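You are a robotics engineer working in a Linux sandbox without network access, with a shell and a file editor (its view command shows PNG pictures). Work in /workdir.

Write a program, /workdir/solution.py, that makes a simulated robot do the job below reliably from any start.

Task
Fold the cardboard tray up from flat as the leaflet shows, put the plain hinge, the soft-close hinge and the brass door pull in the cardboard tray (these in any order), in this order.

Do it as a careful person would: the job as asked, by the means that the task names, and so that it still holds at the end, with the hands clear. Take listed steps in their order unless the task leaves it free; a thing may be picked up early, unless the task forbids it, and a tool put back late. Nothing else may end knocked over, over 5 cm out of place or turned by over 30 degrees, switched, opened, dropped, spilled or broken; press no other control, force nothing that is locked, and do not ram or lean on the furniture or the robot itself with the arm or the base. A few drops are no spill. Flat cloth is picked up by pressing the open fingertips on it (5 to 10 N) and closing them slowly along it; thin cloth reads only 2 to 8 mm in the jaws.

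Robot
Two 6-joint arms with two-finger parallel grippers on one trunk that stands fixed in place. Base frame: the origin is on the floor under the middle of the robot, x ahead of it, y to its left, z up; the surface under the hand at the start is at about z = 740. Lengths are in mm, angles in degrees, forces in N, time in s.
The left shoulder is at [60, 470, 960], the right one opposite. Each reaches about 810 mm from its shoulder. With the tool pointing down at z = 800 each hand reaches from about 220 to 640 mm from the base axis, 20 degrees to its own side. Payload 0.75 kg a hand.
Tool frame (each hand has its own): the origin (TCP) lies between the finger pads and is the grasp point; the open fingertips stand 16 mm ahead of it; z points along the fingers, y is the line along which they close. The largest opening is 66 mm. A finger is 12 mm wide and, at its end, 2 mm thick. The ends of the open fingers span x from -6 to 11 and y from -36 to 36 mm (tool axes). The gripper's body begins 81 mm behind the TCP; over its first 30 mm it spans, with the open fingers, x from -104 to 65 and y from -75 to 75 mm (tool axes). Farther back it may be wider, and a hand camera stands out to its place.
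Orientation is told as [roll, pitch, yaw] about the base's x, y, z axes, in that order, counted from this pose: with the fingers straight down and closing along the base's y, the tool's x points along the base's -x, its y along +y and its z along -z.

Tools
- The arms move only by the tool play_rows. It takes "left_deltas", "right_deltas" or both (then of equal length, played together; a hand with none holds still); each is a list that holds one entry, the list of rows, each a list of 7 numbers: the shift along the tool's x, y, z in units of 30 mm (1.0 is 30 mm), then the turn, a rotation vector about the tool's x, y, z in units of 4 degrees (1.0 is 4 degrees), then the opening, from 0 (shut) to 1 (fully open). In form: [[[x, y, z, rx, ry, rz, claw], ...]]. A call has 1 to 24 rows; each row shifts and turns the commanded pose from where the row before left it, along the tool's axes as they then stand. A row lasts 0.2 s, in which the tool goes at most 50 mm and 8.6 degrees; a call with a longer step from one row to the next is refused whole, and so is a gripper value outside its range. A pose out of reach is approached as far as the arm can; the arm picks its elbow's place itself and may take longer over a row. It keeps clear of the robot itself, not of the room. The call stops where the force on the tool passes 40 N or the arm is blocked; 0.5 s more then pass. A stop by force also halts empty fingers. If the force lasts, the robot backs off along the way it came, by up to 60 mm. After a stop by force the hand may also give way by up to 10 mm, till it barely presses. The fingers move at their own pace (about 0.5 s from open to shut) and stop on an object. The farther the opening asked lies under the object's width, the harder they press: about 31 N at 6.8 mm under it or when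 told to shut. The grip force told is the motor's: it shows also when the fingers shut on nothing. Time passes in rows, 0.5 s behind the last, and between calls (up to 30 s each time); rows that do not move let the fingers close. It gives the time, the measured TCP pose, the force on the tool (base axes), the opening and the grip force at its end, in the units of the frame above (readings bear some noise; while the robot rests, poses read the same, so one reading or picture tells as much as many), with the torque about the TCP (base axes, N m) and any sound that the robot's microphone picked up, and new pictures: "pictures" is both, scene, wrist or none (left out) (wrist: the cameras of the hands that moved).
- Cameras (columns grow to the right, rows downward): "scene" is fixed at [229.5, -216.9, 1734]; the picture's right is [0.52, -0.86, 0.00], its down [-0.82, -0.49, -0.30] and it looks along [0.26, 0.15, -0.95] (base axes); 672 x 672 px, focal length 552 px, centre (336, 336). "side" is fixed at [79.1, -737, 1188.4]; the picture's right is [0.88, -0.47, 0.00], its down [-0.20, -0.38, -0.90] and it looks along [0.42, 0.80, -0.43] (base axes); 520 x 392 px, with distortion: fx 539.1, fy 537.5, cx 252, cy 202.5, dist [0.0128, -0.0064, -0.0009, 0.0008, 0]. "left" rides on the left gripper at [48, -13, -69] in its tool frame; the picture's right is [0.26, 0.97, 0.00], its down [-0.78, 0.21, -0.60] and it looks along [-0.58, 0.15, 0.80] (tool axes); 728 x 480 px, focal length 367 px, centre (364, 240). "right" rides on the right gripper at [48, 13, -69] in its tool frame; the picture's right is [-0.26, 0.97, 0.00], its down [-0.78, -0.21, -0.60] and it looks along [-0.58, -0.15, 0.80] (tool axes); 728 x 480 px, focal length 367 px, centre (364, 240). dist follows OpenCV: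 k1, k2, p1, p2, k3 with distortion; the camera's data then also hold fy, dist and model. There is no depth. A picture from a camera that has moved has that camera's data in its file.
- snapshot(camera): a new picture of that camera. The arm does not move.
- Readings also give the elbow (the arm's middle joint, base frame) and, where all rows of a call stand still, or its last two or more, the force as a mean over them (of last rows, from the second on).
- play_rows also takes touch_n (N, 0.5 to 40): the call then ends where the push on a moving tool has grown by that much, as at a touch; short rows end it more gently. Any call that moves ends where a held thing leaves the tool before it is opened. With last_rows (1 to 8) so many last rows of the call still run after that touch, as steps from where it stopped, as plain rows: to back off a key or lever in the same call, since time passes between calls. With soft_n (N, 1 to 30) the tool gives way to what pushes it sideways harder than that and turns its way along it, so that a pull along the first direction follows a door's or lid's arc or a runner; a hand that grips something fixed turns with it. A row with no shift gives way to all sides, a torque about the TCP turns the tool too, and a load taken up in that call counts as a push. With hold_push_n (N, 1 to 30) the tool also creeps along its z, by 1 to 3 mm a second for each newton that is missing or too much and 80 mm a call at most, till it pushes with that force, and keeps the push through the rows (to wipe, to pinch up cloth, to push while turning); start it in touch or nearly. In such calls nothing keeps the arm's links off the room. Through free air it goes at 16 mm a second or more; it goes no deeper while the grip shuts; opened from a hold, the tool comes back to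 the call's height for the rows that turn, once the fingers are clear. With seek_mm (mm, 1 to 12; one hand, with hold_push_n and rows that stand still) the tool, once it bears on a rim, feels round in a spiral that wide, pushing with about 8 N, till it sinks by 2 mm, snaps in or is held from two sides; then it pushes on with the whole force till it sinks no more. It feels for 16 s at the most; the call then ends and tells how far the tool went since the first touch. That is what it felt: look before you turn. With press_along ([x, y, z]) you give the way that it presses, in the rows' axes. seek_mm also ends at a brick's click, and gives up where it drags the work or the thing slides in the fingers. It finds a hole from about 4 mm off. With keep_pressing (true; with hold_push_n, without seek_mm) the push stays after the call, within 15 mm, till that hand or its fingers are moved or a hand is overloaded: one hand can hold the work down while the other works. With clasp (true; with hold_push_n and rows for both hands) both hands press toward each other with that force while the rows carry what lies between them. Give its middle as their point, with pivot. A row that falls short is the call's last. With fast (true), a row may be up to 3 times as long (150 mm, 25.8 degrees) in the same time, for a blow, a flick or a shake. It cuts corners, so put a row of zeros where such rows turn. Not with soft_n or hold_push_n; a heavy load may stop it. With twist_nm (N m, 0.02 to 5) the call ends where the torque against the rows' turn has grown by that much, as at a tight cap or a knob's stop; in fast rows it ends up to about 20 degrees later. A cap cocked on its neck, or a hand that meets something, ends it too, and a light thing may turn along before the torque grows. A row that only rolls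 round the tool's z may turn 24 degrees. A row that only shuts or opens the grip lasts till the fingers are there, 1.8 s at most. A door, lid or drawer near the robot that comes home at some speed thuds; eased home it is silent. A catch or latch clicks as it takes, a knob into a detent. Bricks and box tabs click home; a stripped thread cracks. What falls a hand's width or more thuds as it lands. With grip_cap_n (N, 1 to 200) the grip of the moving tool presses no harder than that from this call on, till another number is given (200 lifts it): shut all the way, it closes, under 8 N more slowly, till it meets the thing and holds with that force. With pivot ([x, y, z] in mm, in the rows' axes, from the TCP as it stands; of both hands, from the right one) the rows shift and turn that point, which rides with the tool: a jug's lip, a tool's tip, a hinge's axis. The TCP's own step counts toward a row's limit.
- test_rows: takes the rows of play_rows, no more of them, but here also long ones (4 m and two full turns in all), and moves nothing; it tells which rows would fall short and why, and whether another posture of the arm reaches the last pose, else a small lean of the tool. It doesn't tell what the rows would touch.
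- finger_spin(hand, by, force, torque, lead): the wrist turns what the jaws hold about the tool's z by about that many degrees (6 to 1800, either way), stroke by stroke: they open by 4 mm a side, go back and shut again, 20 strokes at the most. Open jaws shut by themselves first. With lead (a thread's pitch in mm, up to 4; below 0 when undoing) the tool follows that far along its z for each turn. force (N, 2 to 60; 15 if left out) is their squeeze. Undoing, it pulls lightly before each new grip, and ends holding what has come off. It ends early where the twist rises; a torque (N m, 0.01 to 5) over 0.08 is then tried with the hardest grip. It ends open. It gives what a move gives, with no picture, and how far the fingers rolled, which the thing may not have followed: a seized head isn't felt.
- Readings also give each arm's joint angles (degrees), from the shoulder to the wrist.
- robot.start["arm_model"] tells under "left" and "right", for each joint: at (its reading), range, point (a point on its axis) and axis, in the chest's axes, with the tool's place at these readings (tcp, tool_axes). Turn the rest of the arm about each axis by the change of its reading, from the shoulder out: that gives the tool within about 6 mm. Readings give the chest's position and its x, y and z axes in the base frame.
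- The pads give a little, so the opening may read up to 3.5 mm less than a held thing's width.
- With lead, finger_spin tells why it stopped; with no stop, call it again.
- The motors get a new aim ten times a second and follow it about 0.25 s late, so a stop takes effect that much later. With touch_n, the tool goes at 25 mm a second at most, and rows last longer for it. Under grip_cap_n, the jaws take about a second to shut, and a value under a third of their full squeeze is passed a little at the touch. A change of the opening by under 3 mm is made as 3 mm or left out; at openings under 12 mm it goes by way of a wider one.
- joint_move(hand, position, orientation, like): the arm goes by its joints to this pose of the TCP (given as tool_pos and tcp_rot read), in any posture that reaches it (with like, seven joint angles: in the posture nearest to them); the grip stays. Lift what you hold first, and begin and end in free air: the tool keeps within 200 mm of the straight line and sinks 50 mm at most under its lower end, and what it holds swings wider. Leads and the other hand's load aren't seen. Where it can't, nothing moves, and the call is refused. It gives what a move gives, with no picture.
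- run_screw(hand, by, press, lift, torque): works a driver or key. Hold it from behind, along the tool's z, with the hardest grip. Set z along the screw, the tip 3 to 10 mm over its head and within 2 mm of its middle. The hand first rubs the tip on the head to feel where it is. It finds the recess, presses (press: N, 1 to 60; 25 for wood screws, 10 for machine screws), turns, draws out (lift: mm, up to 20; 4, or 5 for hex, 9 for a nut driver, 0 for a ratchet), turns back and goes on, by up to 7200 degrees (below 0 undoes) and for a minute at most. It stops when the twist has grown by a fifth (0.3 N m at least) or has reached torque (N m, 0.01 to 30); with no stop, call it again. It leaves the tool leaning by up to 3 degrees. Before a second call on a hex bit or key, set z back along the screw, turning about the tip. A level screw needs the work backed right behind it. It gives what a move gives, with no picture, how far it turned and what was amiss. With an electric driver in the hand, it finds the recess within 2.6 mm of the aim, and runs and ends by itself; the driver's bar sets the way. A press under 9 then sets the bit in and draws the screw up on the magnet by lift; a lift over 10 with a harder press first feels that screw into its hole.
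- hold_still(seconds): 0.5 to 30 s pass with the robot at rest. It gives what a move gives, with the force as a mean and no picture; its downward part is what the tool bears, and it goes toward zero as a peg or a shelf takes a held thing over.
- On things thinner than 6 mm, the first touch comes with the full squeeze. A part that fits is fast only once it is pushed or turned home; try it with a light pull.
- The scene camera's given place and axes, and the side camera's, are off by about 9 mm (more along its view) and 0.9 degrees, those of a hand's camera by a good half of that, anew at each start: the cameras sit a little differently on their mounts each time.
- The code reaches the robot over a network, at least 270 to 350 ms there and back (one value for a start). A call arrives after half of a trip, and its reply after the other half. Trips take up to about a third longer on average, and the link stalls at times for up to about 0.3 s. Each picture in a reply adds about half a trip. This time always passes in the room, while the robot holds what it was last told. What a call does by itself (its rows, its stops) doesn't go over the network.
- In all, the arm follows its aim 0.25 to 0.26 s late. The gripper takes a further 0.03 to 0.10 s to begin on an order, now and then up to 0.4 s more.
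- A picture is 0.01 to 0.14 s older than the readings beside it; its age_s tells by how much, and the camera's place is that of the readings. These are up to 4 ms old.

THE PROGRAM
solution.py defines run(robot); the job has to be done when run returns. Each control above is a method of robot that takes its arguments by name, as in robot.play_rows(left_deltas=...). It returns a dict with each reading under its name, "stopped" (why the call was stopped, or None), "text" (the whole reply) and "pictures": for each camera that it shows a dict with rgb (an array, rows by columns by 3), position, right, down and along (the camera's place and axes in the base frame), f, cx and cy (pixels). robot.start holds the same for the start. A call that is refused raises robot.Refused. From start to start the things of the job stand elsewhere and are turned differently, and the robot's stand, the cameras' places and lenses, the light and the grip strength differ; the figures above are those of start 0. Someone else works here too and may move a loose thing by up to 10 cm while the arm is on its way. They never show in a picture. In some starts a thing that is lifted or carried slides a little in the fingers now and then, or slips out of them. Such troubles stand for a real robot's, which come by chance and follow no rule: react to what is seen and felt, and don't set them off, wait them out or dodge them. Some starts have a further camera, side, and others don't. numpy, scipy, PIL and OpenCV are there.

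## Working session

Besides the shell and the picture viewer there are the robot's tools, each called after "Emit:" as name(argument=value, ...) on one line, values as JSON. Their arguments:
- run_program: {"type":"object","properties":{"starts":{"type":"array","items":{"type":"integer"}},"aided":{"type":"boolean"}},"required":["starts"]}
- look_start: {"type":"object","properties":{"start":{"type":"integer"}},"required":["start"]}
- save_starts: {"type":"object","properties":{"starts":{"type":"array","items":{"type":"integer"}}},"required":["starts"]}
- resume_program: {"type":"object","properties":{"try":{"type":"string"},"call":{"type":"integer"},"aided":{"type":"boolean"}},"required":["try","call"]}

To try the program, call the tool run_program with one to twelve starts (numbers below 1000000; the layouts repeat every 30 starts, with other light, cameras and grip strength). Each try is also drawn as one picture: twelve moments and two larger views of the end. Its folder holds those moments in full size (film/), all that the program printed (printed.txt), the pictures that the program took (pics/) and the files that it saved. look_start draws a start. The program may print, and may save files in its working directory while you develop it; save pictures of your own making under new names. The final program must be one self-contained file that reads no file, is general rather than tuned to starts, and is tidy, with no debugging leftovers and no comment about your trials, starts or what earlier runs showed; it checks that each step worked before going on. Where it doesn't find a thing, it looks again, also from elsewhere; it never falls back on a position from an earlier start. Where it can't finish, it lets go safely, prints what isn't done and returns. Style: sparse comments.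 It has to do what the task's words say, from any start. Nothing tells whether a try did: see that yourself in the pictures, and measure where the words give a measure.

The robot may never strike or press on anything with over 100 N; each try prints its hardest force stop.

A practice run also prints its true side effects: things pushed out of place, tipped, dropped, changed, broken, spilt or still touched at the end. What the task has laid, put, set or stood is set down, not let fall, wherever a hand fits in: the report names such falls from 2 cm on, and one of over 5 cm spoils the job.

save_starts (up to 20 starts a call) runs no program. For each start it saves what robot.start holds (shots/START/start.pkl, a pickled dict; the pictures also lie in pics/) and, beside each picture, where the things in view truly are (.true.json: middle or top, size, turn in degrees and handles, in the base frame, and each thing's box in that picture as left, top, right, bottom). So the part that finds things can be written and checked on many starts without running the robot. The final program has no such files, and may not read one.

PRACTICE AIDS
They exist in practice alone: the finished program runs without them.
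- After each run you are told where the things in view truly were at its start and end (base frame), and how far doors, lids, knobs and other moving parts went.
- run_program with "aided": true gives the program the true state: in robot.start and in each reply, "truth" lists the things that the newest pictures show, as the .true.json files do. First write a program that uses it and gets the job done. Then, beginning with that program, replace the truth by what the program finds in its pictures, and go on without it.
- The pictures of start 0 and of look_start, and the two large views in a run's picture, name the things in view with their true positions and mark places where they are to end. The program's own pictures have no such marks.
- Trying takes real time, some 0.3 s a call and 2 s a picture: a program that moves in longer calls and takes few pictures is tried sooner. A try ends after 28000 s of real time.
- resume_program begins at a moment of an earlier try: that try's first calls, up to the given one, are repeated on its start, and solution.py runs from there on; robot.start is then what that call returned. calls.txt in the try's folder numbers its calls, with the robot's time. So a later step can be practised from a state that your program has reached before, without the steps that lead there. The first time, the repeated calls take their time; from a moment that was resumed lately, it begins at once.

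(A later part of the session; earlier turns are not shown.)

```bash
cd /workdir; cat src/a_base.py src/b_vision.py
```

```text
"""Folds the cardboard tray, then puts the two hinges and the door pull in it.

Units are mm, degrees and N. The tray's frame has x across it and y along it. A `side` is -1 for
the long wall nearer the robot and 1 for the other; an `end` is 1 on the left and -1 on the right.
"""
import collections
import contextlib
import itertools
import re

import cv2
import numpy as np
from scipy.optimize import least_squares
from scipy.spatial.transform import Rotation

TABLE = 740.0
AHEAD, LEFT, UP = np.eye(3)
ZERO = np.zeros(3)


class Setback(Exception):
    """A step did not go as planned and has to be taken up afresh."""


class GiveUp(Exception):
    """The job cannot be finished."""


def sin(a):
    return np.sin(np.radians(a))


def cos(a):
    return np.cos(np.radians(a))


def tan(a):
    return np.tan(np.radians(a))


def heading(v):
    return np.degrees(np.arctan2(v[1], v[0]))


def wrap(a, period=360):
    return (a + period / 2) % period - period / 2


def norm(v):
    return np.linalg.norm(v, axis=-1)


def unit(v):
    return np.asarray(v) / np.maximum(norm(v), 1e-9)[..., None]


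def turn(rotvec):
    return cv2.Rodrigues(np.radians(np.array(rotvec, float)))[0]


def turn_of(matrix):
    return Rotation.from_matrix(matrix).as_rotvec(degrees=True)


def on_table(p, height=0.0):
    return np.array([p[0], p[1], TABLE + height])


# ---------------------------------------------------------------- arms

JOINT_LOW = np.array([-175, -104, 2, -175, -105, -175.0])
JOINT_HIGH = np.array([175, 70, 178, 175, 126, 175.0])
STIFFNESS = np.array([43, 265, 227, 12, 60, 10.4])  # N m / rad
FRICTION_LAG = np.array([0.13, 0.66, 0.45, 0.17, 0.24, 0.2])
OPEN = 66


def tool_axes(pointing, closing, camera_side):
    z = unit(pointing)
    y = unit(closing - z * (z @ closing))
    if np.cross(y, z) @ camera_side < 0:
        y = -y
    return np.column_stack([np.cross(y, z), y, z])


def fingertip(finger=0, gap=OPEN):
    """The tip of finger -1 or 1 in the tool frame; 0 is the point between them."""
    return np.array([3.8, finger * gap / 2, 16.4])


TIP = fingertip()


def joint_margin(q):
    return -np.inf if q is None else min((q - JOINT_LOW).min(), (JOINT_HIGH - q).min())


class Arm:
    """Plans a hand's way in joint space, allowing for the joints' offsets, friction and give."""

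    def __init__(self, end, reply):
        self.end = end
        self.name = "left" if end > 0 else "right"
        self.shoulder = np.array([60.0, 470.0 * end, 960.0])
        self.offsets = np.zeros(6)
        self.mount, self.neutral = np.zeros(6), 0.0
        self.bias = np.array([0, -0.2, 0, 0, 0, 0.0])
        self.update(reply)
        self.command, self.gap = self.reading, min(self.width, OPEN)
        self.forget_plan()

    def update(self, reply):
        rpy = Rotation.from_euler("xyz", reply[self.name + "_tcp_rot"], degrees=True)
        self.reading = np.array(reply[self.name + "_tool_pos"], float), rpy.as_matrix() * [-1, 1, -1]
        self.q = self.ik(*self.reading, np.delete(reply[self.name + "_joint angles"], 2))
        self.width = reply[self.name + "_finger_gap"]
        self.grip = reply[self.name + "_finger_force"]

    def forget_plan(self):
        self.goal, self.way, self.sense, self.force = self.q.copy(), [], np.zeros(6), ZERO

    def chain(self, q):
        """The tool's pose, and each joint's axis with a point on it."""
        p, frame, joints = self.shoulder, np.eye(3), []
        roll = -self.end * UP
        links = ZERO, (60, 0, 300), (0, 0, 300), ZERO, ZERO, (0, 0, 200)
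        for angle, axis, link in zip(q, (roll, LEFT, LEFT, roll, LEFT, roll), links):
            joints.append((p, frame @ axis))
            frame = frame @ turn(axis * angle)
            p = p + frame @ link
        return p, frame, joints

    def fk(self, q):
        return self.chain(q)[:2]

    def ik(self, p, axes, near=None):
        wrist = p - 200 * axes[:, 2] - self.shoulder
        upper, crank, radius = np.hypot(60, 300), heading((300, 60)), norm(wrist[:2])
        c = (wrist @ wrist - upper ** 2 - 300 ** 2) / (600 * upper)
        if abs(c) > 1:
            return None
        bend = np.degrees(np.arccos(c))
        pitch = heading((wrist[2], radius)) - heading((upper + 300 * c, 300 * sin(bend)))
        m = (turn(UP * heading(wrist)) @ turn(LEFT * (pitch + bend))).T @ axes
        q = np.array([-self.end * heading(wrist), pitch - crank, bend + crank, -self.end * heading(m[:, 2]),
                      heading((m[2, 2], norm(m[:2, 2]))), -self.end * heading((-m[2, 0], m[2, 1]))])
        if near is None:
            return q
        postures = [near + wrap(p - near) for p in (q, q + [0, 0, 0, 180, -2 * q[4], 180])]
        return min(postures, key=lambda p: np.abs(p - near).sum())

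    def point(self, at=TIP):
        p, axes = self.fk(self.q + self.offsets)
        return p + axes @ at

    def planned(self, at=TIP):
        p, axes = self.fk(self.goal + self.offsets)
        return p + axes @ at, axes

    def reaches(self, p, axes, at=TIP, margin=4):
        return joint_margin(self.ik(p - axes @ at, axes)) > margin

    def solve(self, p, axes, at, near=None):
        q = self.ik(p - axes @ at, axes, None if near is None else near + self.offsets)
        if joint_margin(q) < -1:
            raise Setback(f"the {self.name} hand cannot reach {p.round()}")
        return q - self.offsets

    def add(self, q, gap=None, force=ZERO, at=TIP, resting=False):
        """Appends a waypoint at which `at` pushes with `force`."""
        p, axes, joints = self.chain(q)
        torque = np.array([np.cross(axis, p + axes @ at - origin) @ force for origin, axis in joints]) / 1000
        self.sense = np.zeros(6) if resting else np.clip(self.sense + (q - self.goal) / 0.15, -1, 1)
        self.goal, self.force = q, force
        self.gap = self.gap if gap is None else gap
        aim = q + FRICTION_LAG * self.sense + self.bias + np.degrees(torque / STIFFNESS)
        self.way.append((*self.fk(np.clip(aim, JOINT_LOW + 0.2, JOINT_HIGH - 0.2)), self.gap / OPEN))

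    def to(self, p, axes=None, at=TIP, gap=None, force=ZERO, step=30, rows=1, resting=False):
        """Takes `at` along a straight line to p."""
        p0, axes0 = self.planned(at)
        w = ZERO if axes is None else turn_of(axes0.T @ axes)
        force0 = self.force
        n = np.ceil(max(rows, norm(p - p0) / step, norm(w) / 6, norm(force - force0) / 3))
        for k in np.arange(1, n + 1) / n:
            q = self.solve(p0 + (p - p0) * k, axes0 @ turn(w * k), at, self.goal)
            self.add(q, gap, force0 + (force - force0) * k, at, resting)

    def by(self, shift, **options):
        self.to(self.planned()[0] + shift, **options)

    def aim_anew(self):
        miss = self.goal - self.q
        self.bias += miss
        self.sense = np.where(np.abs(miss) > 0.1, np.sign(miss), self.sense)
        self.add(self.goal)

    def swing(self, p, axes, at=TIP, gap=None):
        """Takes `at` to p by turning all joints evenly."""
        q0, q1 = self.goal, self.solve(p, axes, at)
        n = int(max(np.abs(q1 - q0) / [3, 3, 3, 5, 5, 7])) + 1
        for k in range(1, n + 1):
            self.add(q0 + (q1 - q0) * k / n, gap)

    def rows(self, waypoints):
        rows = []
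        for p, axes, claw in waypoints:
            p0, axes0 = self.command
            shift, w = axes0.T @ (p - p0), turn_of(axes0.T @ axes)
            n = int(max(norm(shift) / 48, norm(w) / 8.3)) + 1
            for k in range(n):
                rows.append(np.r_[turn(w * k / n).T @ shift / n / 30, w / n / 4, claw].tolist())
            self.command = p, axes
        return rows


class Rig:
    """Plays the arms' plans on the robot."""

    def __init__(self, robot):
        self.robot = robot
        self.arms = {end: Arm(end, robot.start) for end in (1, -1)}
        self.clicks = 0

    def note(self, reply):
        for arm in self.arms.values():
            arm.update(reply)
        self.clicks += sum(line.count("click") for line in reply["text"].split("\n") if "heard" in line)

    def play(self, waypoints, options):
        rows = {arm.name + "_deltas": arm.rows(way) for arm, way in waypoints.items()}
        count = max(map(len, rows.values()))
        for r in rows.values():
            r += [[0, 0, 0, 0, 0, 0, r[-1][6]]] * (count - len(r))
        for i in range(0, count, 24):
            reply = self.robot.play_rows(**{k: [r[i:i + 24]] for k, r in rows.items()}, **options)
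            self.note(reply)
            if reply["stopped"]:
                return reply["stopped"]
        return None

    def move(self, learn=True, carrying=False, **options):
        """Plays what is planned. Card that springs out of the fingers is no reason to stop."""
        todo = {arm: arm.way for arm in self.arms.values() if arm.way}
        moved = list(todo)
        while todo:
            stopped = self.play({arm: way[:24] for arm, way in todo.items()}, options)
            done = 24
            if stopped and (carrying or "left the tool" not in stopped):
                for arm in self.arms.values():
                    arm.command = arm.reading
                raise Setback(stopped.split(";")[0])
            if stopped:
                row = re.search(r"row (\d+)", stopped)
                done = int(row[1]) - 1 if row else 0
                for arm in self.arms.values():
                    way = todo.get(arm, [(*arm.command, arm.gap / OPEN)])
                    todo[arm] = way + way[-1:] * (done + 1 - len(way))
                    arm.command = arm.reading
            todo = {arm: way[done:] for arm, way in todo.items() if way[done:]}
        for arm in moved:
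            arm.way = []
            if learn and not arm.force.any():
                arm.bias += 0.7 * np.clip(arm.goal - arm.q, -1, 1) * np.abs(arm.sense)

    def arrive(self, arm, **options):
        """Plays a move that ends in free air, and corrects it until the hand is there."""
        self.move(learn=False, **options)
        for _ in range(2):
            if 2 < norm(arm.point() - arm.planned()[0]) < 15:
                arm.aim_anew()
                self.move(learn=False, **options)

    def wait(self, seconds):
        self.note(self.robot.hold_still(seconds=seconds))

    def picture(self, camera):
        return self.robot.snapshot(camera=camera)["pictures"][camera]


# ---------------------------------------------------------------- the tray's shape

CARD = 1.7
HALF_X, HALF_Y, WALL = 70.9, 105.8, 52.6
EAR_ROOT, EAR_END = 103.4, 170.3
TOP_ROOT, INNER_ROOT, FLAP_END = 157.8, 162.6, 213.6


def blank_panels():
    """Each panel by name: its parent, its crease (outward direction and distance) and its outline."""
    def mirrored(*half):
        return np.array([*half, *[(-x, y) for x, y in half[::-1]]])

    panels = {"floor": (None, None, None, mirrored((HALF_X, -HALF_Y), (HALF_X, HALF_Y)))}
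    for side in (-1, 1):
        wall = np.array([(HALF_X, -EAR_ROOT), (123.5, -EAR_ROOT), (123.5, EAR_ROOT), (HALF_X, EAR_ROOT)])
        panels["wall", side] = "floor", side * AHEAD, HALF_X, wall * [side, 1]
    for end in (-1, 1):
        ear = np.array([(73, EAR_ROOT), (121.5, EAR_ROOT), (119, 147.5), (106, EAR_END), (77.5, EAR_END), (73, 166.5)])
        for side in (-1, 1):
            panels["ear", side, end] = ("wall", side), end * LEFT, EAR_ROOT, ear * [side, end]
        inner = mirrored((69.5, INNER_ROOT), (66.5, FLAP_END), (53, FLAP_END), (51, 215.3), (24, 215.3), (22, FLAP_END))
        panels["outer", end] = "floor", end * LEFT, HALF_Y, mirrored((72, HALF_Y), (72, TOP_ROOT)) * [1, end]
        panels["top", end] = ("outer", end), end * LEFT, TOP_ROOT, mirrored((70, TOP_ROOT), (70, INNER_ROOT)) * [1, end]
        panels["inner", end] = ("top", end), end * LEFT, INNER_ROOT, inner * [1, end]
    return panels


def rim_samples(outline):
    """Points along an outline, each followed by a point ahead of it and one outside of it."""
    inside_left = np.sign(cv2.contourArea(outline.astype("f4"), oriented=True))
    samples = []
    for a, b in zip(outline, np.roll(outline, -1, 0)):
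        length, d = norm(b - a), unit(b - a)
        if length > 9:
            for t in np.linspace(2, length - 2, int(length / 4)):
                samples += [a + d * t, a + d * (t + 0.5), a + d * t + 0.5 * inside_left * d[::-1] * [1, -1]]
    return np.array(samples)


PANELS = blank_panels()
OUTLINES = {name: panel[3] for name, panel in PANELS.items()}
RIMS = {name: rim_samples(outline) for name, outline in OUTLINES.items()}


class Tray:
    """The tray's pose and the angles of its creases."""

    def __init__(self, origin, axes, angles=None):
        self.origin, self.axes = origin, axes
        self.x, self.y = axes[:, 0], axes[:, 1]
        self.yaw = heading(self.x)
        self.angles = dict(angles or dict.fromkeys(list(PANELS)[1:], 0.0))

    def at(self, x, y, z=0.0):
        return self.origin + self.axes @ [x, y, z]

    def local(self, p):
        return (p - self.origin) @ self.axes

    def moved(self, motion, pivot):
        r = turn(motion[3:6])
        return Tray(pivot + r @ (self.origin - pivot) + motion[:3], r @ self.axes, self.angles)

    def bent(self, angles):
        return Tray(self.origin, self.axes, {**self.angles, **angles})

    def place(self, shapes, eye):
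        """Puts points given on the flat blank on the faces that are turned to the eye."""
        frames, placed = {"floor": (self.at(0, 0, CARD / 2), self.axes)}, []
        for name, (parent, outward, distance, _) in PANELS.items():
            if parent:
                origin, axes = frames[parent]
                bent = axes @ turn(np.cross(outward, UP) * self.angles[name])
                frames[name] = origin + (axes - bent) @ outward * distance, bent
            origin, axes = frames[name]
            face = axes[:, 2] * np.sign((eye - origin) @ axes[:, 2]) * CARD / 2
            placed.append(origin + face + shapes[name] @ axes[:, :2].T)
        return placed


# ---------------------------------------------------------------- pictures

def hand_camera(arm, mount):
    """The hand camera's place and axes in the tool frame."""
    axes = np.array([[0.2559 * arm.end, 0.9667, 0], [-0.7756, 0.2053 * arm.end, -0.5968],
                     [-0.577, 0.1527 * arm.end, 0.8023]]).T
    return np.array([47.8, -12.7 * arm.end, -69.8]) + mount[:3], turn(mount[3:]) @ axes


def ramp(image, low, high):
    return np.clip((image - low) / (high - low), 0, 1).astype("f4")


def sample(image, points, outside=0):
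    points = points.astype("f4")
    return cv2.remap(image, points[..., 0], points[..., 1], cv2.INTER_LINEAR, borderValue=outside)


def neutral_warmth(picture):
    """The log of red over blue on the grey table."""
    rgb = cv2.GaussianBlur(picture["rgb"].astype("f4"), (0, 0), 1.2)
    warmth, light = np.log((rgb[..., 0] + 12) / (rgb[..., 2] + 12)), rgb.mean(2)
    counts, bins = np.histogram(warmth[(light > 50) & (light < 150)], 30, (-0.3, 0.2))
    return bins[np.convolve(counts, [1, 2, 3, 2, 1], "same").argmax()] + 0.01


class View:
    """A picture with the camera's pose, and how much each pixel looks like card."""

    def __init__(self, picture, neutral, eye=ZERO, axes=np.eye(3)):
        self.eye, self.axes, self.neutral = eye, axes, neutral
        self.focal = np.array([picture["f"], picture.get("fy", picture["f"])])
        self.centre = np.array([picture["cx"], picture["cy"]])
        self.rgb = cv2.GaussianBlur(picture["rgb"].astype("f4"), (0, 0), 0.7)
        red, blue = self.rgb[..., 0] + 12, (self.rgb[..., 2] + 12) * np.exp(neutral)
        self.tint = (red - blue).astype("f4")
        glare = ramp(red / np.percentile(red, 99.9), 0.85, 0.95)
        warmth = (np.log(red / blue) + glare * min(neutral, 0)) * (1 + 0.65 * glare)
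        self.card = cv2.GaussianBlur(ramp(warmth, 0.14, 0.26) * ramp(self.tint, 10, 20), (0, 0), 0.6)
        self.hidden = np.zeros_like(self.tint)

    def pixels(self, camera_points):
        return self.centre + self.focal * camera_points[..., :2] / np.maximum(camera_points[..., 2:], 1)

    def project(self, points):
        return self.pixels((points - self.eye) @ self.axes)

    def ground(self, pixels, height=0.0):
        rays = np.concatenate([(pixels - self.centre) / self.focal, np.ones_like(pixels[..., :1])], -1) @ self.axes.T
        return self.eye + rays * (TABLE + height - self.eye[2]) / np.minimum(rays[..., 2:], -1e-3)

    def draw(self, polygons):
        mask = np.zeros(self.card.shape, "u1")
        for polygon in polygons:
            points, kept = (polygon - self.eye) @ self.axes, []
            for a, b in zip(points, np.roll(points, -1, 0)):
                if a[2] > 20:
                    kept.append(a)
                if (a[2] > 20) != (b[2] > 20):
                    kept.append(a + (b - a) * (20 - a[2]) / (b[2] - a[2]))
            if kept:
                cv2.fillPoly(mask, [np.round(self.pixels(np.array(kept)) * 8).astype("i4")], 1, shift=3)
        return mask.astype("f4")

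    def silhouette(self, tray):
        return self.draw(tray.place(OUTLINES, self.eye))

    def hide(self, corners):
        ahead = corners[(corners - self.eye) @ self.axes[:, 2] > 20]
        if len(ahead) > 2:
            cv2.fillConvexPoly(self.hidden, cv2.convexHull(self.project(ahead).astype("i4")), 1)

    def hide_hand(self, p, axes, gap=OPEN, slack=0.0):
        """Masks a hand's fingers and, given some slack, the rest of it."""
        def taper(*sections):
            return np.array([(x, y, z) for z, xs, ys in sections
                             for x in np.add(xs, [-slack, slack]) for y in np.add(ys, [-slack, slack])])

        inner = gap / 2 - 1.5
        finger = taper((18 + slack, (-3, 11), (inner, inner + 5.5)), (-30, (-22, 22), (inner, inner + 28.5)))
        parts = [finger, finger * [1, -1, 1]]
        if slack:
            parts += [taper((-30, (-22, 22), (-inner - 28, inner + 28)), (-81, (-104, 68), (-75, 75))),
                      taper((-81, (-104, 68), (-75, 75)), (-230, (-60, 60), (-60, 60)))]
        for part in parts:
            self.hide(p + part @ axes.T)

    def find_edges(self, points, normals, reach):
        """How far along each normal the card ends, and whether it does so clearly."""
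        steps = np.arange(-reach - 3, reach + 3.01, 0.5)
        line = points[:, None] + normals[:, None] * steps[:, None]
        tint, card, hidden = sample(self.tint, line), sample(self.card, line), sample(self.hidden, line, 1)
        drop = (tint[:, 4:-8] - tint[:, 8:-4]) / (np.abs(tint[:, :-12]) + 15)
        score = drop * card[:, :-12] * (1 - card[:, 12:]) * (hidden[:, :-12] + hidden[:, 12:] == 0)
        best = np.clip(score.argmax(1), 1, score.shape[1] - 2)
        before, peak, after = (score[np.arange(len(best)), best + k] for k in (-1, 0, 1))
        fraction = np.clip(0.5 * (before - after) / np.minimum(before - 2 * peak + after, -1e-6), -1, 1)
        return steps[best + 6] + 0.5 * fraction, (peak > 0.12) & (peak >= np.maximum(before, after))


def rim_normals(pixels):
    points, ahead, outside = pixels[0::3], pixels[1::3], pixels[2::3]
    normals = unit(ahead - points)[:, ::-1] * [1, -1]
    return points, normals * np.sign(((outside - points) * normals).sum(1))[:, None]


def fit_tray(view, tray, pivot, spread, creases=(), reaches=(20, 12, 8, 5, 3, 3)):
    """Fits the tray's outline to the card's edges, by a motion about the pivot and some creases.

    Returns the tray, the share of its visible outline that was found, and the motion's covariance.
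    """
    def varied(x):
        return tray.moved(x, pivot).bent({c: tray.angles[c] + d for c, d in zip(creases, x[6:])})

    def rim(x):
        return np.vstack(varied(x).place(RIMS, view.eye))

    prior = np.diag(np.r_[spread, [6.0] * len(creases)] ** -2.0)
    x, information, share = np.zeros(len(prior)), prior, 0.0
    for reach in reaches:
        placed = rim(x)
        points, normals = rim_normals(view.project(placed))
        covered = np.maximum(view.silhouette(varied(x)), view.hidden)
        probes = points[:, None] + normals[:, None] * np.array([2.0, 5.0])[:, None]
        visible = (sample(covered, probes, 1).max(1) < 0.3) & ((placed[::3] - view.eye) @ view.axes[:, 2] > 30)
        shifts, clear = view.find_edges(points, normals, reach)
        used = visible & clear
        if used.sum() < 25:
            return tray, 0.0, np.linalg.inv(prior)[:6, :6]
        targets = (points + normals * shifts[:, None])[used]

        def misses(x):
            return ((view.project(rim(x)[::3][used]) - targets) * normals[used]).sum(1)

        miss = misses(x)
        slope = np.column_stack([(misses(x + d) - miss) / 0.01 for d in 0.01 * np.eye(len(x))])
        for _ in range(4):
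            weights = 1 / (1 + (miss / (reach / 4)) ** 2) / max(reach / 3, 1.5) ** 2
            information = slope.T @ (slope * weights[:, None]) + prior
            change = -np.linalg.solve(information, slope.T @ (weights * miss) + prior @ x)
            x, miss = x + change, miss + slope @ change
        share = (np.abs(miss) < 1.5).sum() / visible.sum()
    return varied(x), share, np.linalg.inv(information)[:6, :6]


def flap_angles(end, outer, bend):
    top = np.clip(0.73 * (bend - 60), 0, 90)
    return {("outer", end): outer, ("top", end): top, ("inner", end): bend - top}


def scan_crease(view, tray, crease):
    """Tries a crease, or a whole end flap, at all angles; keeps it as it is unless another suits clearly better."""
    def score(tray):
        return float((votes * view.silhouette(tray)).sum())

    votes = (2 * view.card - 1) * (1 - view.hidden)
    if crease[0] == "outer":
        options = [flap_angles(crease[1], outer, bend) for outer in range(0, 91, 6)
                   for bend in range(0, 181, 10) if bend > 0.8 * outer - 10]
    else:
        options = [{crease: angle} for angle in range(0, 100, 4)]
    best = max(map(tray.bent, options), key=score)
    return best if score(best) > score(tray) + 150 else tray


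def search_tray(view, tray, yaws, reach):
    """Slides the tray's silhouette over a plan of the table; returns the best place and its score."""
    def plan(image, half, outside):
        xs = np.arange(-half, half + 1, 3.0)
        grid = on_table(tray.origin) + xs[:, None, None] * AHEAD + xs[None, :, None] * LEFT
        seen = (grid - view.eye) @ view.axes[:, 2] > 30
        return np.where(seen, sample(image, view.project(grid), outside), outside).astype("f4")

    votes, found = plan((2 * view.card - 1) * (1 - view.hidden), 252 + reach // 3 * 3, 0), []
    for yaw in yaws:
        turned = tray.moved(np.array([0, 0, 0, 0, 0, yaw]), tray.origin)
        shape = np.zeros((169, 169), "u1")
        for polygon in turned.place(OUTLINES, view.eye):
            shadow = view.eye + (polygon - view.eye) * (TABLE - view.eye[2]) / (polygon[:, 2:] - view.eye[2])
            cv2.fillPoly(shape, [np.round(((shadow - tray.origin)[:, 1::-1] / 3 + 84) * 8).astype("i4")], 1, shift=3)
        template = 2.0 * shape - cv2.dilate(shape, np.ones((9, 9), "u1"))
        scores = cv2.matchTemplate(votes, template.astype("f4"), cv2.TM_CCORR) / np.abs(template).sum()
        cell = np.array(np.unravel_index(scores.argmax(), scores.shape)) - reach // 3
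        found.append((scores.max(), turned.moved(np.r_[3.0 * cell, 0, 0, 0, 0], ZERO)))
    return max(found, key=lambda f: f[0])[::-1]
```

```bash
cd /workdir; cat src/bb_things.py src/c_calib.py src/d_station.py src/g_job.py
```

```text
# ---------------------------------------------------------------- the hinges and the pull

def block(x0, x1, half_width, z0, z1):
    return np.array(list(itertools.product((x0, x1), (-half_width, half_width), (z0, z1))), float)


CUP = np.array([(-33 + 17.5 * cos(a), 17.5 * sin(a), z) for a in range(0, 360, 30) for z in (0, 11.5)])
SHAPES = {"hinge": [CUP, block(-46, -27, 28, 10, 11.5), block(-33, -11, 6, 6, 17), block(-11, 50, 8, 4, 19),
                    block(8, 28, 22, 0, 4)],
          "pull": [block(-60, 60, 11, 0, 2.5), block(-55, 55, 5.5, 19, 28)],
          "tipped pull": [block(-60, 60, 2.5, 0, 22) - 11 * LEFT, block(-55, 55, 5.5, 0, 11) + 10 * LEFT]}
CELL, PLAN_HEIGHT, MARGIN = 2, 11, 42


class Thing:
    """A hinge or the pull; the origin lies under its middle."""

    def __init__(self, shape, origin, yaw):
        self.shape, self.kind, self.origin, self.yaw = shape, shape.split()[-1], origin, yaw
        self.axis = turn(UP * yaw)[:, 0]
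        self.half_width = np.vstack(SHAPES[shape])[:, 1].max()
        self.parts = [origin + part @ turn(UP * yaw).T for part in SHAPES[shape]]
        self.corners = np.vstack(self.parts)

    def distance(self, other):
        def spine(thing):
            return thing.origin[:2] + np.outer(np.linspace(-50, 50, 11), thing.axis[:2])

        return norm(spine(self)[:, None] - spine(other)).min()


def thing_plans(view, kind, centre, reach):
    """Plans of the table round the centre: what looks like that kind of thing, and what is neither table nor card."""
    xs, ys = (CELL * np.arange(-(r // CELL) - MARGIN, r // CELL + MARGIN + 1) for r in reach)
    grid = centre + UP * PLAN_HEIGHT + xs[:, None, None] * AHEAD + ys[None, :, None] * LEFT
    pixels = view.project(grid)
    seen = ((grid - view.eye) @ view.axes[:, 2] > 30) & (sample(view.hidden, pixels, 1) == 0)
    red, green, blue = np.log(view.rgb + 12).transpose(2, 0, 1)
    warmth, yellow, light = (red - blue - view.neutral).astype("f4"), 2 * green - red - blue, view.rgb.mean(2)
    grey = np.abs(warmth) < 0.07
    level, yellow = np.median(light[grey]), sample(yellow - np.median(yellow[grey]), pixels)
    warmth, light = sample(warmth, pixels), sample(light, pixels)
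    ground = cv2.medianBlur(np.where(seen, np.where(warmth > 0.25, level * 0.6, light), level).astype("u1"), 55)
    cool = ramp(warmth, 0.3, 0.2)
    metal = np.maximum(ramp((light + 5) / (ground + 5.0), 1.15, 1.55) * cool, ramp(warmth, -0.2, -0.4))
    brass = ramp(yellow, 0.14, 0.26) * ramp(warmth, 0.1, 0.25)
    if kind == "pull":
        return [np.maximum(brass, 0.65 * metal) * seen] * 2
    paper = ramp(light, 165, 195) * ramp(light / level, 1.7, 2.2) * cool
    return metal * seen, np.maximum(metal, paper) * seen


def match_thing(view, guess, reach, turns, count=1):
    """Slides a thing's silhouette over the plans; returns the best places as (score, thing), scores up to 1."""
    plans, scores = thing_plans(view, guess.kind, guess.origin, reach), []
    for yaw in guess.yaw + np.array(turns):
        shape = np.zeros((2 * MARGIN + 1,) * 2, "u1")
        for part in Thing(guess.shape, guess.origin, yaw).parts:
            depth = guess.origin[2] + PLAN_HEIGHT - view.eye[2]
            shadow = view.eye + (part - view.eye) * depth / (part[:, 2:] - view.eye[2])
            cells = np.round(((shadow - guess.origin)[:, 1::-1] / CELL + MARGIN) * 8).astype("i4")
            cv2.fillConvexPoly(shape, cv2.convexHull(cells), 1, shift=3)
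        masks = shape + cv2.erode(shape, None), cv2.dilate(shape, None, iterations=5) - shape
        inside, around = (cv2.matchTemplate(plan, (mask / mask.sum()).astype("f4"), cv2.TM_CCORR)
                          for plan, mask in zip(plans, masks))
        scores.append(inside - 2 * around)
    best, found = np.max(scores, 0), []
    for _ in range(count):
        i, j = np.unravel_index(best.argmax(), best.shape)
        shift = CELL * np.array([i - best.shape[0] // 2, j - best.shape[1] // 2, 0])
        yaw = guess.yaw + turns[np.argmax([s[i, j] for s in scores])]
        found.append((best[i, j], Thing(guess.shape, guess.origin + shift, wrap(yaw))))
        cv2.circle(best, (int(j), int(i)), 20, -9, -1)
    return found


def refind(view, thing, reach=16):
    turns = [flip + d for flip in (0, 180) for d in range(-12, 13, 2)]
    guesses = [Thing(shape, thing.origin, thing.yaw) for shape in SHAPES if shape.endswith(thing.kind)]
    return max((match_thing(view, guess, (reach, reach), turns)[0] for guess in guesses), key=lambda f: f[0])


def find_things(view, kind, centre, reach, count):
    """The likeliest things of that kind within reach of the centre, as (score, thing), the best first."""
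    rough = match_thing(view, Thing(kind, centre, 0), reach, range(0, 360, 8), count)
    found = []
    for score, thing in sorted((refind(view, thing) for _, thing in rough), key=lambda f: -f[0]):
        if all(thing.distance(other) > 20 for _, other in found):
            found.append((score, thing))
    return found


# ---------------------------------------------------------------- calibration

def hand_view(arm, picture, q, gap=OPEN):
    p, axes = arm.fk(q + arm.offsets)
    eye, camera = hand_camera(arm, arm.mount)
    view = View(picture, arm.neutral, p + axes @ eye, axes @ camera)
    view.hide_hand(p, axes, gap)
    view.pivot = p + axes @ TIP
    return view


def finger_rim():
    """Like rim_samples, for the open fingers' ends in the tool frame; the third point lies inside."""
    samples = []
    for finger in (-1, 1):
        edges = [((8.77, 34.95, 16.36), (0.2, 0.42, -1), range(2, 32, 2), (-1, -1, 0)),
                 ((8.77, 33, 16.36), (-1, 0, 0), range(2, 9), (0, 0, -1)),
                 ((-1.17, 33, 16.36), (-0.35, 0.09, -1), range(2, 32, 2), (1, 0, 0))]
        for start, along, steps, inward in edges:
            for k in steps:
                p = np.array(start) + k * np.array(along)
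                samples += [v * [1, finger, 1] for v in (p, p + 0.1 * np.array(along), p + 0.3 * np.array(inward))]
    return np.array(samples)


FINGER_RIM = finger_rim()


def finger_pixels(view, arm, mount):
    eye, axes = hand_camera(arm, mount)
    return view.pixels((FINGER_RIM - eye) @ axes)


def find_fingers(arm, pictures):
    """Finds the fingers' ends against the card; returns the misses of a camera mount, in pixels."""
    views = [View(picture, arm.neutral) for picture in pictures]
    view = views[0]
    view.tint = np.max([v.tint for v in views], 0)
    view.card = ramp(view.tint, 20, 40)
    points, normals = rim_normals(finger_pixels(view, arm, np.zeros(6)))
    eye, axes = hand_camera(arm, np.zeros(6))
    shifts = np.array(list(itertools.product(np.arange(-18, 18.1, 1.25), repeat=3)))
    pixels = view.pixels((FINGER_RIM[::3] - eye - shifts[:, None]) @ axes)
    contrast = sum(sample(view.card, pixels - k * normals) - sample(view.card, pixels + k * normals) for k in (3, 7))
    arm.mount = np.r_[shifts[contrast.sum(1).argmax()], ZERO]
    points, normals = rim_normals(finger_pixels(view, arm, arm.mount))
    offsets, clear = view.find_edges(points, normals, 6)
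    if clear.mean() < 0.5:
        raise Setback(f"the {arm.name} fingers do not show against the card")
    targets = points + normals * offsets[:, None]
    return lambda mount: ((finger_pixels(view, arm, mount)[::3] - targets) * normals).sum(1)[clear]


class Calibration:
    """Solves for the joints' offsets, the cameras' mounts and the blank's pose from pictures of the blank."""

    def __init__(self, arms, tray):
        self.arms, self.guess, self.tray = list(arms), tray, tray
        self.x = np.zeros(27)
        self.fingers, self.sightings = {}, []

    def unpack(self, x):
        tray = self.guess.moved(np.array([x[24], x[25], 0, 0, 0, x[26]]), self.guess.origin)
        return tray, {arm: x[12 * i:12 * i + 12].reshape(2, 6) for i, arm in enumerate(self.arms)}

    def misses(self, x):
        tray, hands = self.unpack(x)
        misses = [x / (2 * ([1.2, 0.6, 0.6, 2.5, 2, 2] + [5] * 3 + [0.6] * 3) + [25, 25, 2])]
        misses += [fingers(hands[arm][1]) for arm, fingers in self.fingers.items()]
        for arm, q, view, seen, whiten in self.sightings:
            p, axes = arm.fk(q + hands[arm][0])
            eye, camera = hand_camera(arm, hands[arm][1])
            to_view = view.axes @ (axes @ camera).T
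            expected = Tray(view.eye + to_view @ (tray.origin - p - axes @ eye), to_view @ tray.axes, tray.angles)
            shift = seen.at(*expected.local(view.pivot)) - view.pivot
            misses.append(whiten @ np.r_[shift, turn_of(seen.axes @ expected.axes.T)])
        return np.concatenate(misses)

    def add_hand(self, arm, shots):
        """Takes in one hand's (picture, joint readings); returns how many of them showed the blank."""
        arm.neutral = np.median([neutral_warmth(picture) for picture, _ in shots])
        self.fingers[arm] = find_fingers(arm, [picture for picture, _ in shots])
        first = 12 * self.arms.index(arm)
        self.x[first + 6:first + 12] = arm.mount
        count = 0
        for picture, q in shots:
            view, start = hand_view(arm, picture, q), self.tray
            if count < 2:
                start = search_tray(view, start, range(-12, 13, 2), 120)[0]
            seen, share, covariance = fit_tray(view, start, view.pivot, [15, 15, 15, 3, 3, 3],
                                               reaches=(30, 20, 12, 8, 5, 3, 3))
            if share > 0.55:
                covariance += np.diag([0.7] * 3 + [0.2] * 3) ** 2
                self.sightings.append((arm, q, view, seen, np.linalg.inv(np.linalg.cholesky(covariance))))
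                self.x = least_squares(self.misses, self.x, loss="soft_l1", f_scale=2, max_nfev=8).x
                self.tray, hands = self.unpack(self.x)
                for hand, (offsets, mount) in hands.items():
                    hand.offsets, hand.mount = offsets, mount
                count += 1
        return count


# ---------------------------------------------------------------- the work station

SPREAD = [5, 5, 1.2, 0.25, 0.25, 2]

# Fingertip's x, y and height from the middle of the blank's end; lean across and inward; spin.
CALIBRATION_POSES = [(0, 60, 230, 0, 10, 0), (0, 0, 75, 0, 10, 0), (-50, 20, 130, 10, 0, -45),
                     (-70, 0, 120, 0, 10, -90), (-30, 40, 110, -15, 25, -70), (-70, -40, 130, 25, 20, -90),
                     (30, 30, 130, 20, 5, 25), (10, 70, 120, -15, 25, 10)]


class Station(Rig):
    """Keeps the hands, the cameras and the tray in one frame."""

    def __init__(self, robot):
        super().__init__(robot)
        self.tray = Tray(np.array([440, 0, TABLE]), np.eye(3))
        self.scene_fix = np.zeros(6)

    def lift(self, arm, height):
        """Plans the way straight up; at the end of its reach the arm rises from the shoulder."""
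        def low():
            return arm.planned()[0][2] < TABLE + height - 1

        if low():
            with contextlib.suppress(Setback):
                arm.to(on_table(arm.planned()[0], height))
        for _ in range(12):
            if low():
                arm.add(arm.goal + [0, -1.5, 0, 0, 1.5, 0])

    def stow(self, *arms):
        """Takes the hands out of the scene camera's way."""
        for arm in arms or self.arms.values():
            self.lift(arm, 130)
            arm.swing(np.array([220, 520 * arm.end, 950]), tool_axes(-UP, LEFT, -AHEAD), gap=OPEN)
        self.move(learn=False)
        for arm in arms or self.arms.values():
            if norm(arm.point() - arm.planned()[0]) > 20:
                arm.command, arm.bias = arm.reading, np.zeros(6)

    def scene_view(self):
        picture = self.picture("scene")
        axes = np.column_stack([picture["right"], picture["down"], picture["along"]])
        return View(picture, neutral_warmth(picture), picture["position"] + self.scene_fix[:3],
                    turn(self.scene_fix[3:]) @ axes)

    def settle(self, tray, pivot):
        """Takes the tray as seen near the pivot, standing level."""
        axes = turn(UP * wrap(tray.yaw, 180))
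        self.tray = Tray(pivot - axes @ (tray.local(pivot) * (1 if abs(wrap(tray.yaw)) < 90 else [-1, -1, 1])),
                         axes, tray.angles)

    def locate(self, view):
        """Finds the tray in the scene camera's view, wherever it lies."""
        flat = not any(self.tray.angles.values())
        tray = Tray(np.array([440, 0, TABLE]), np.eye(3) if flat else self.tray.axes, self.tray.angles)
        tray, score = search_tray(view, tray, range(-88, 90, 4) if flat else range(-48, 49, 4), 270)
        tray, share, _ = fit_tray(view, tray, tray.origin, [10, 10, 0.1, 0.01, 0.01, 4], reaches=(6, 4, 3, 3))
        if score < 0.35 or share < 0.4:
            raise Setback("the scene camera does not show the tray")
        self.tray = tray

    def survey(self):
        self.stow()
        view = self.scene_view()
        self.locate(view)
        return view

    def within_reach(self, arm, p, radius):
        away = (p - arm.shoulder) * [1, 1, 0]
        return p - unit(away) * max(0, norm(away) - radius)

    def calibration_shots(self, arm):
        shots, outward = [], self.tray.y * arm.end
        for x, y, height, across, inward, spin in CALIBRATION_POSES:
            p = self.within_reach(arm, self.tray.at(x, arm.end * (150 + y), height), 540)
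            p[0] = np.clip(p[0], 300, 490)
            camera_side = turn(-UP * spin * arm.end) @ outward
            axes = tool_axes(-UP + self.tray.x * tan(across) - outward * tan(inward), np.cross(camera_side, UP),
                             camera_side)
            if arm.reaches(p, axes):
                arm.swing(p, axes, gap=OPEN)
                self.move()
                shots.append((self.picture(arm.name), arm.q))
        self.stow(arm)
        return shots

    def calibrate(self):
        """Works out from pictures of the flat blank where the fingertips and the cameras truly are."""
        self.survey()
        before = self.tray
        shots = {arm: self.calibration_shots(arm) for arm in self.arms.values()}
        view = self.survey()
        if norm(self.tray.origin - before.origin) > 3 or abs(self.tray.yaw - before.yaw) > 1:
            raise Setback("the blank was moved")
        seen, calibration = self.tray, Calibration(shots, self.tray)
        for arm in shots:
            if calibration.add_hand(arm, shots[arm]) < 4:
                raise Setback(f"the {arm.name} camera shows too little of the blank")
        self.tray = calibration.tray
        seen = fit_tray(view, seen, seen.origin, [10, 10, 12, 0.6, 0.6, 2], reaches=(4, 3, 3))[0]
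        correction = self.tray.axes @ seen.axes.T
        self.scene_fix = np.r_[self.tray.origin + correction @ (view.eye - seen.origin) - view.eye,
                               turn_of(correction)]

    def ready(self, arm):
        """Plans the way to where the hand's camera shows its end of the tray."""
        outward = self.tray.y * arm.end
        p = self.within_reach(arm, self.tray.at(0, arm.end * 200, 115), 560)
        if norm(arm.planned()[0] - p) > 10 or arm.gap < OPEN:
            self.lift(arm, 85)
            arm.swing(p, tool_axes(-UP - outward * tan(5), self.tray.x, outward), gap=OPEN)

    def hand_view(self, arm):
        view, other = hand_view(arm, self.picture(arm.name), arm.q, arm.width), self.arms[-arm.end]
        view.hide_hand(*other.fk(other.q + other.offsets), other.width, slack=5)
        return view

    def inspect(self, end, *unsure):
        """Looks at one end of the tray and brings its pose and its creases up to date."""
        self.ready(self.arms[end])
        self.move()
        view, pivot, angles = self.hand_view(self.arms[end]), self.tray.at(0, end * 150), self.tray.angles
        creases = [c for c in angles if (c[0] == "wall" or c[-1] == end) and (angles[c] or c in unsure)]
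        for search in (False, True):
            tray = search_tray(view, self.tray, range(-12, 13, 2), 45)[0] if search else self.tray
            for _ in range(2):
                tray = Tray(on_table(tray.origin), turn(UP * tray.yaw), angles)
                for crease in unsure:
                    tray = scan_crease(view, tray, crease) if crease[0] in ("wall", "ear", "outer") else tray
                tray, share, _ = fit_tray(view, tray, pivot, SPREAD, creases)
            if share > 0.55:
                return self.settle(tray, pivot)
        raise Setback("the tray is not where it was")


# ---------------------------------------------------------------- the job

class Job(Packer):
    def __init__(self, robot):
        super().__init__(robot)
        self.tries = collections.Counter()

    def let_go(self):
        """Puts back what a hand holds, frees both hands and raises them."""
        for arm in self.arms.values():
            arm.forget_plan()
        taken, self.taken = self.taken, None
        if taken and taken[0].width > 5:
            self.bring(*taken, over_walls=130)
            self.set_down(*taken)
        for arm in self.arms.values():
            gap = 24 if arm.width < 3 else OPEN if self.open_ends() else arm.width + 13
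            arm.by(ZERO, gap=min(gap, OPEN), rows=4, resting=True)
            if arm.point()[2] < TABLE + 100:
                with contextlib.suppress(Setback):
                    arm.by(-arm.planned()[1][:, 2] * 40, step=10)
                self.lift(arm, 130)
        self.move(learn=False, grip_cap_n=200)

    def attempt(self, step, *arguments):
        """Does a step; after a setback, frees the hands and tells that it failed."""
        key = step.__name__, *arguments
        self.retries = self.tries[key]
        self.tries[key] += 1
        if self.retries >= 16:
            raise GiveUp(f"{step.__name__} does not succeed")
        try:
            step(*arguments)
            return True
        except Setback as setback:
            print(f"{step.__name__}: {setback}")
        self.persist(self.let_go)
        return False

    def persist(self, step):
        while not self.attempt(step):
            pass
        del self.tries[step.__name__,]

    def look_over(self):
        self.survey()
        self.review()

    def work(self):
        self.persist(self.calibrate)
        self.persist(self.make_room)
        while self.open_ends() or self.lacking():
            while self.open_ends():
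                if not self.attempt(*self.next_fold()):
                    self.persist(self.look_over)
                    self.persist(self.make_room)
            self.persist(self.make_room)
            while self.lacking():
                self.attempt(self.pack)
                self.persist(self.make_room)
            self.persist(self.look_over)
            self.persist(self.take_stock)


def run(robot):
    job = Job(robot)
    try:
        job.work()
        print("The tray is folded and holds both hinges and the pull.")
    except (GiveUp, robot.Refused) as reason:
        with contextlib.suppress(GiveUp, robot.Refused):
            job.persist(job.let_go)
        undone = ["fold the tray"] * bool(job.open_ends()) + [f"put a {kind} in it" for kind in job.lacking()]
        print(f"Stopped, as {reason}. Not done: {', '.join(undone) or 'the last check'}.")
```

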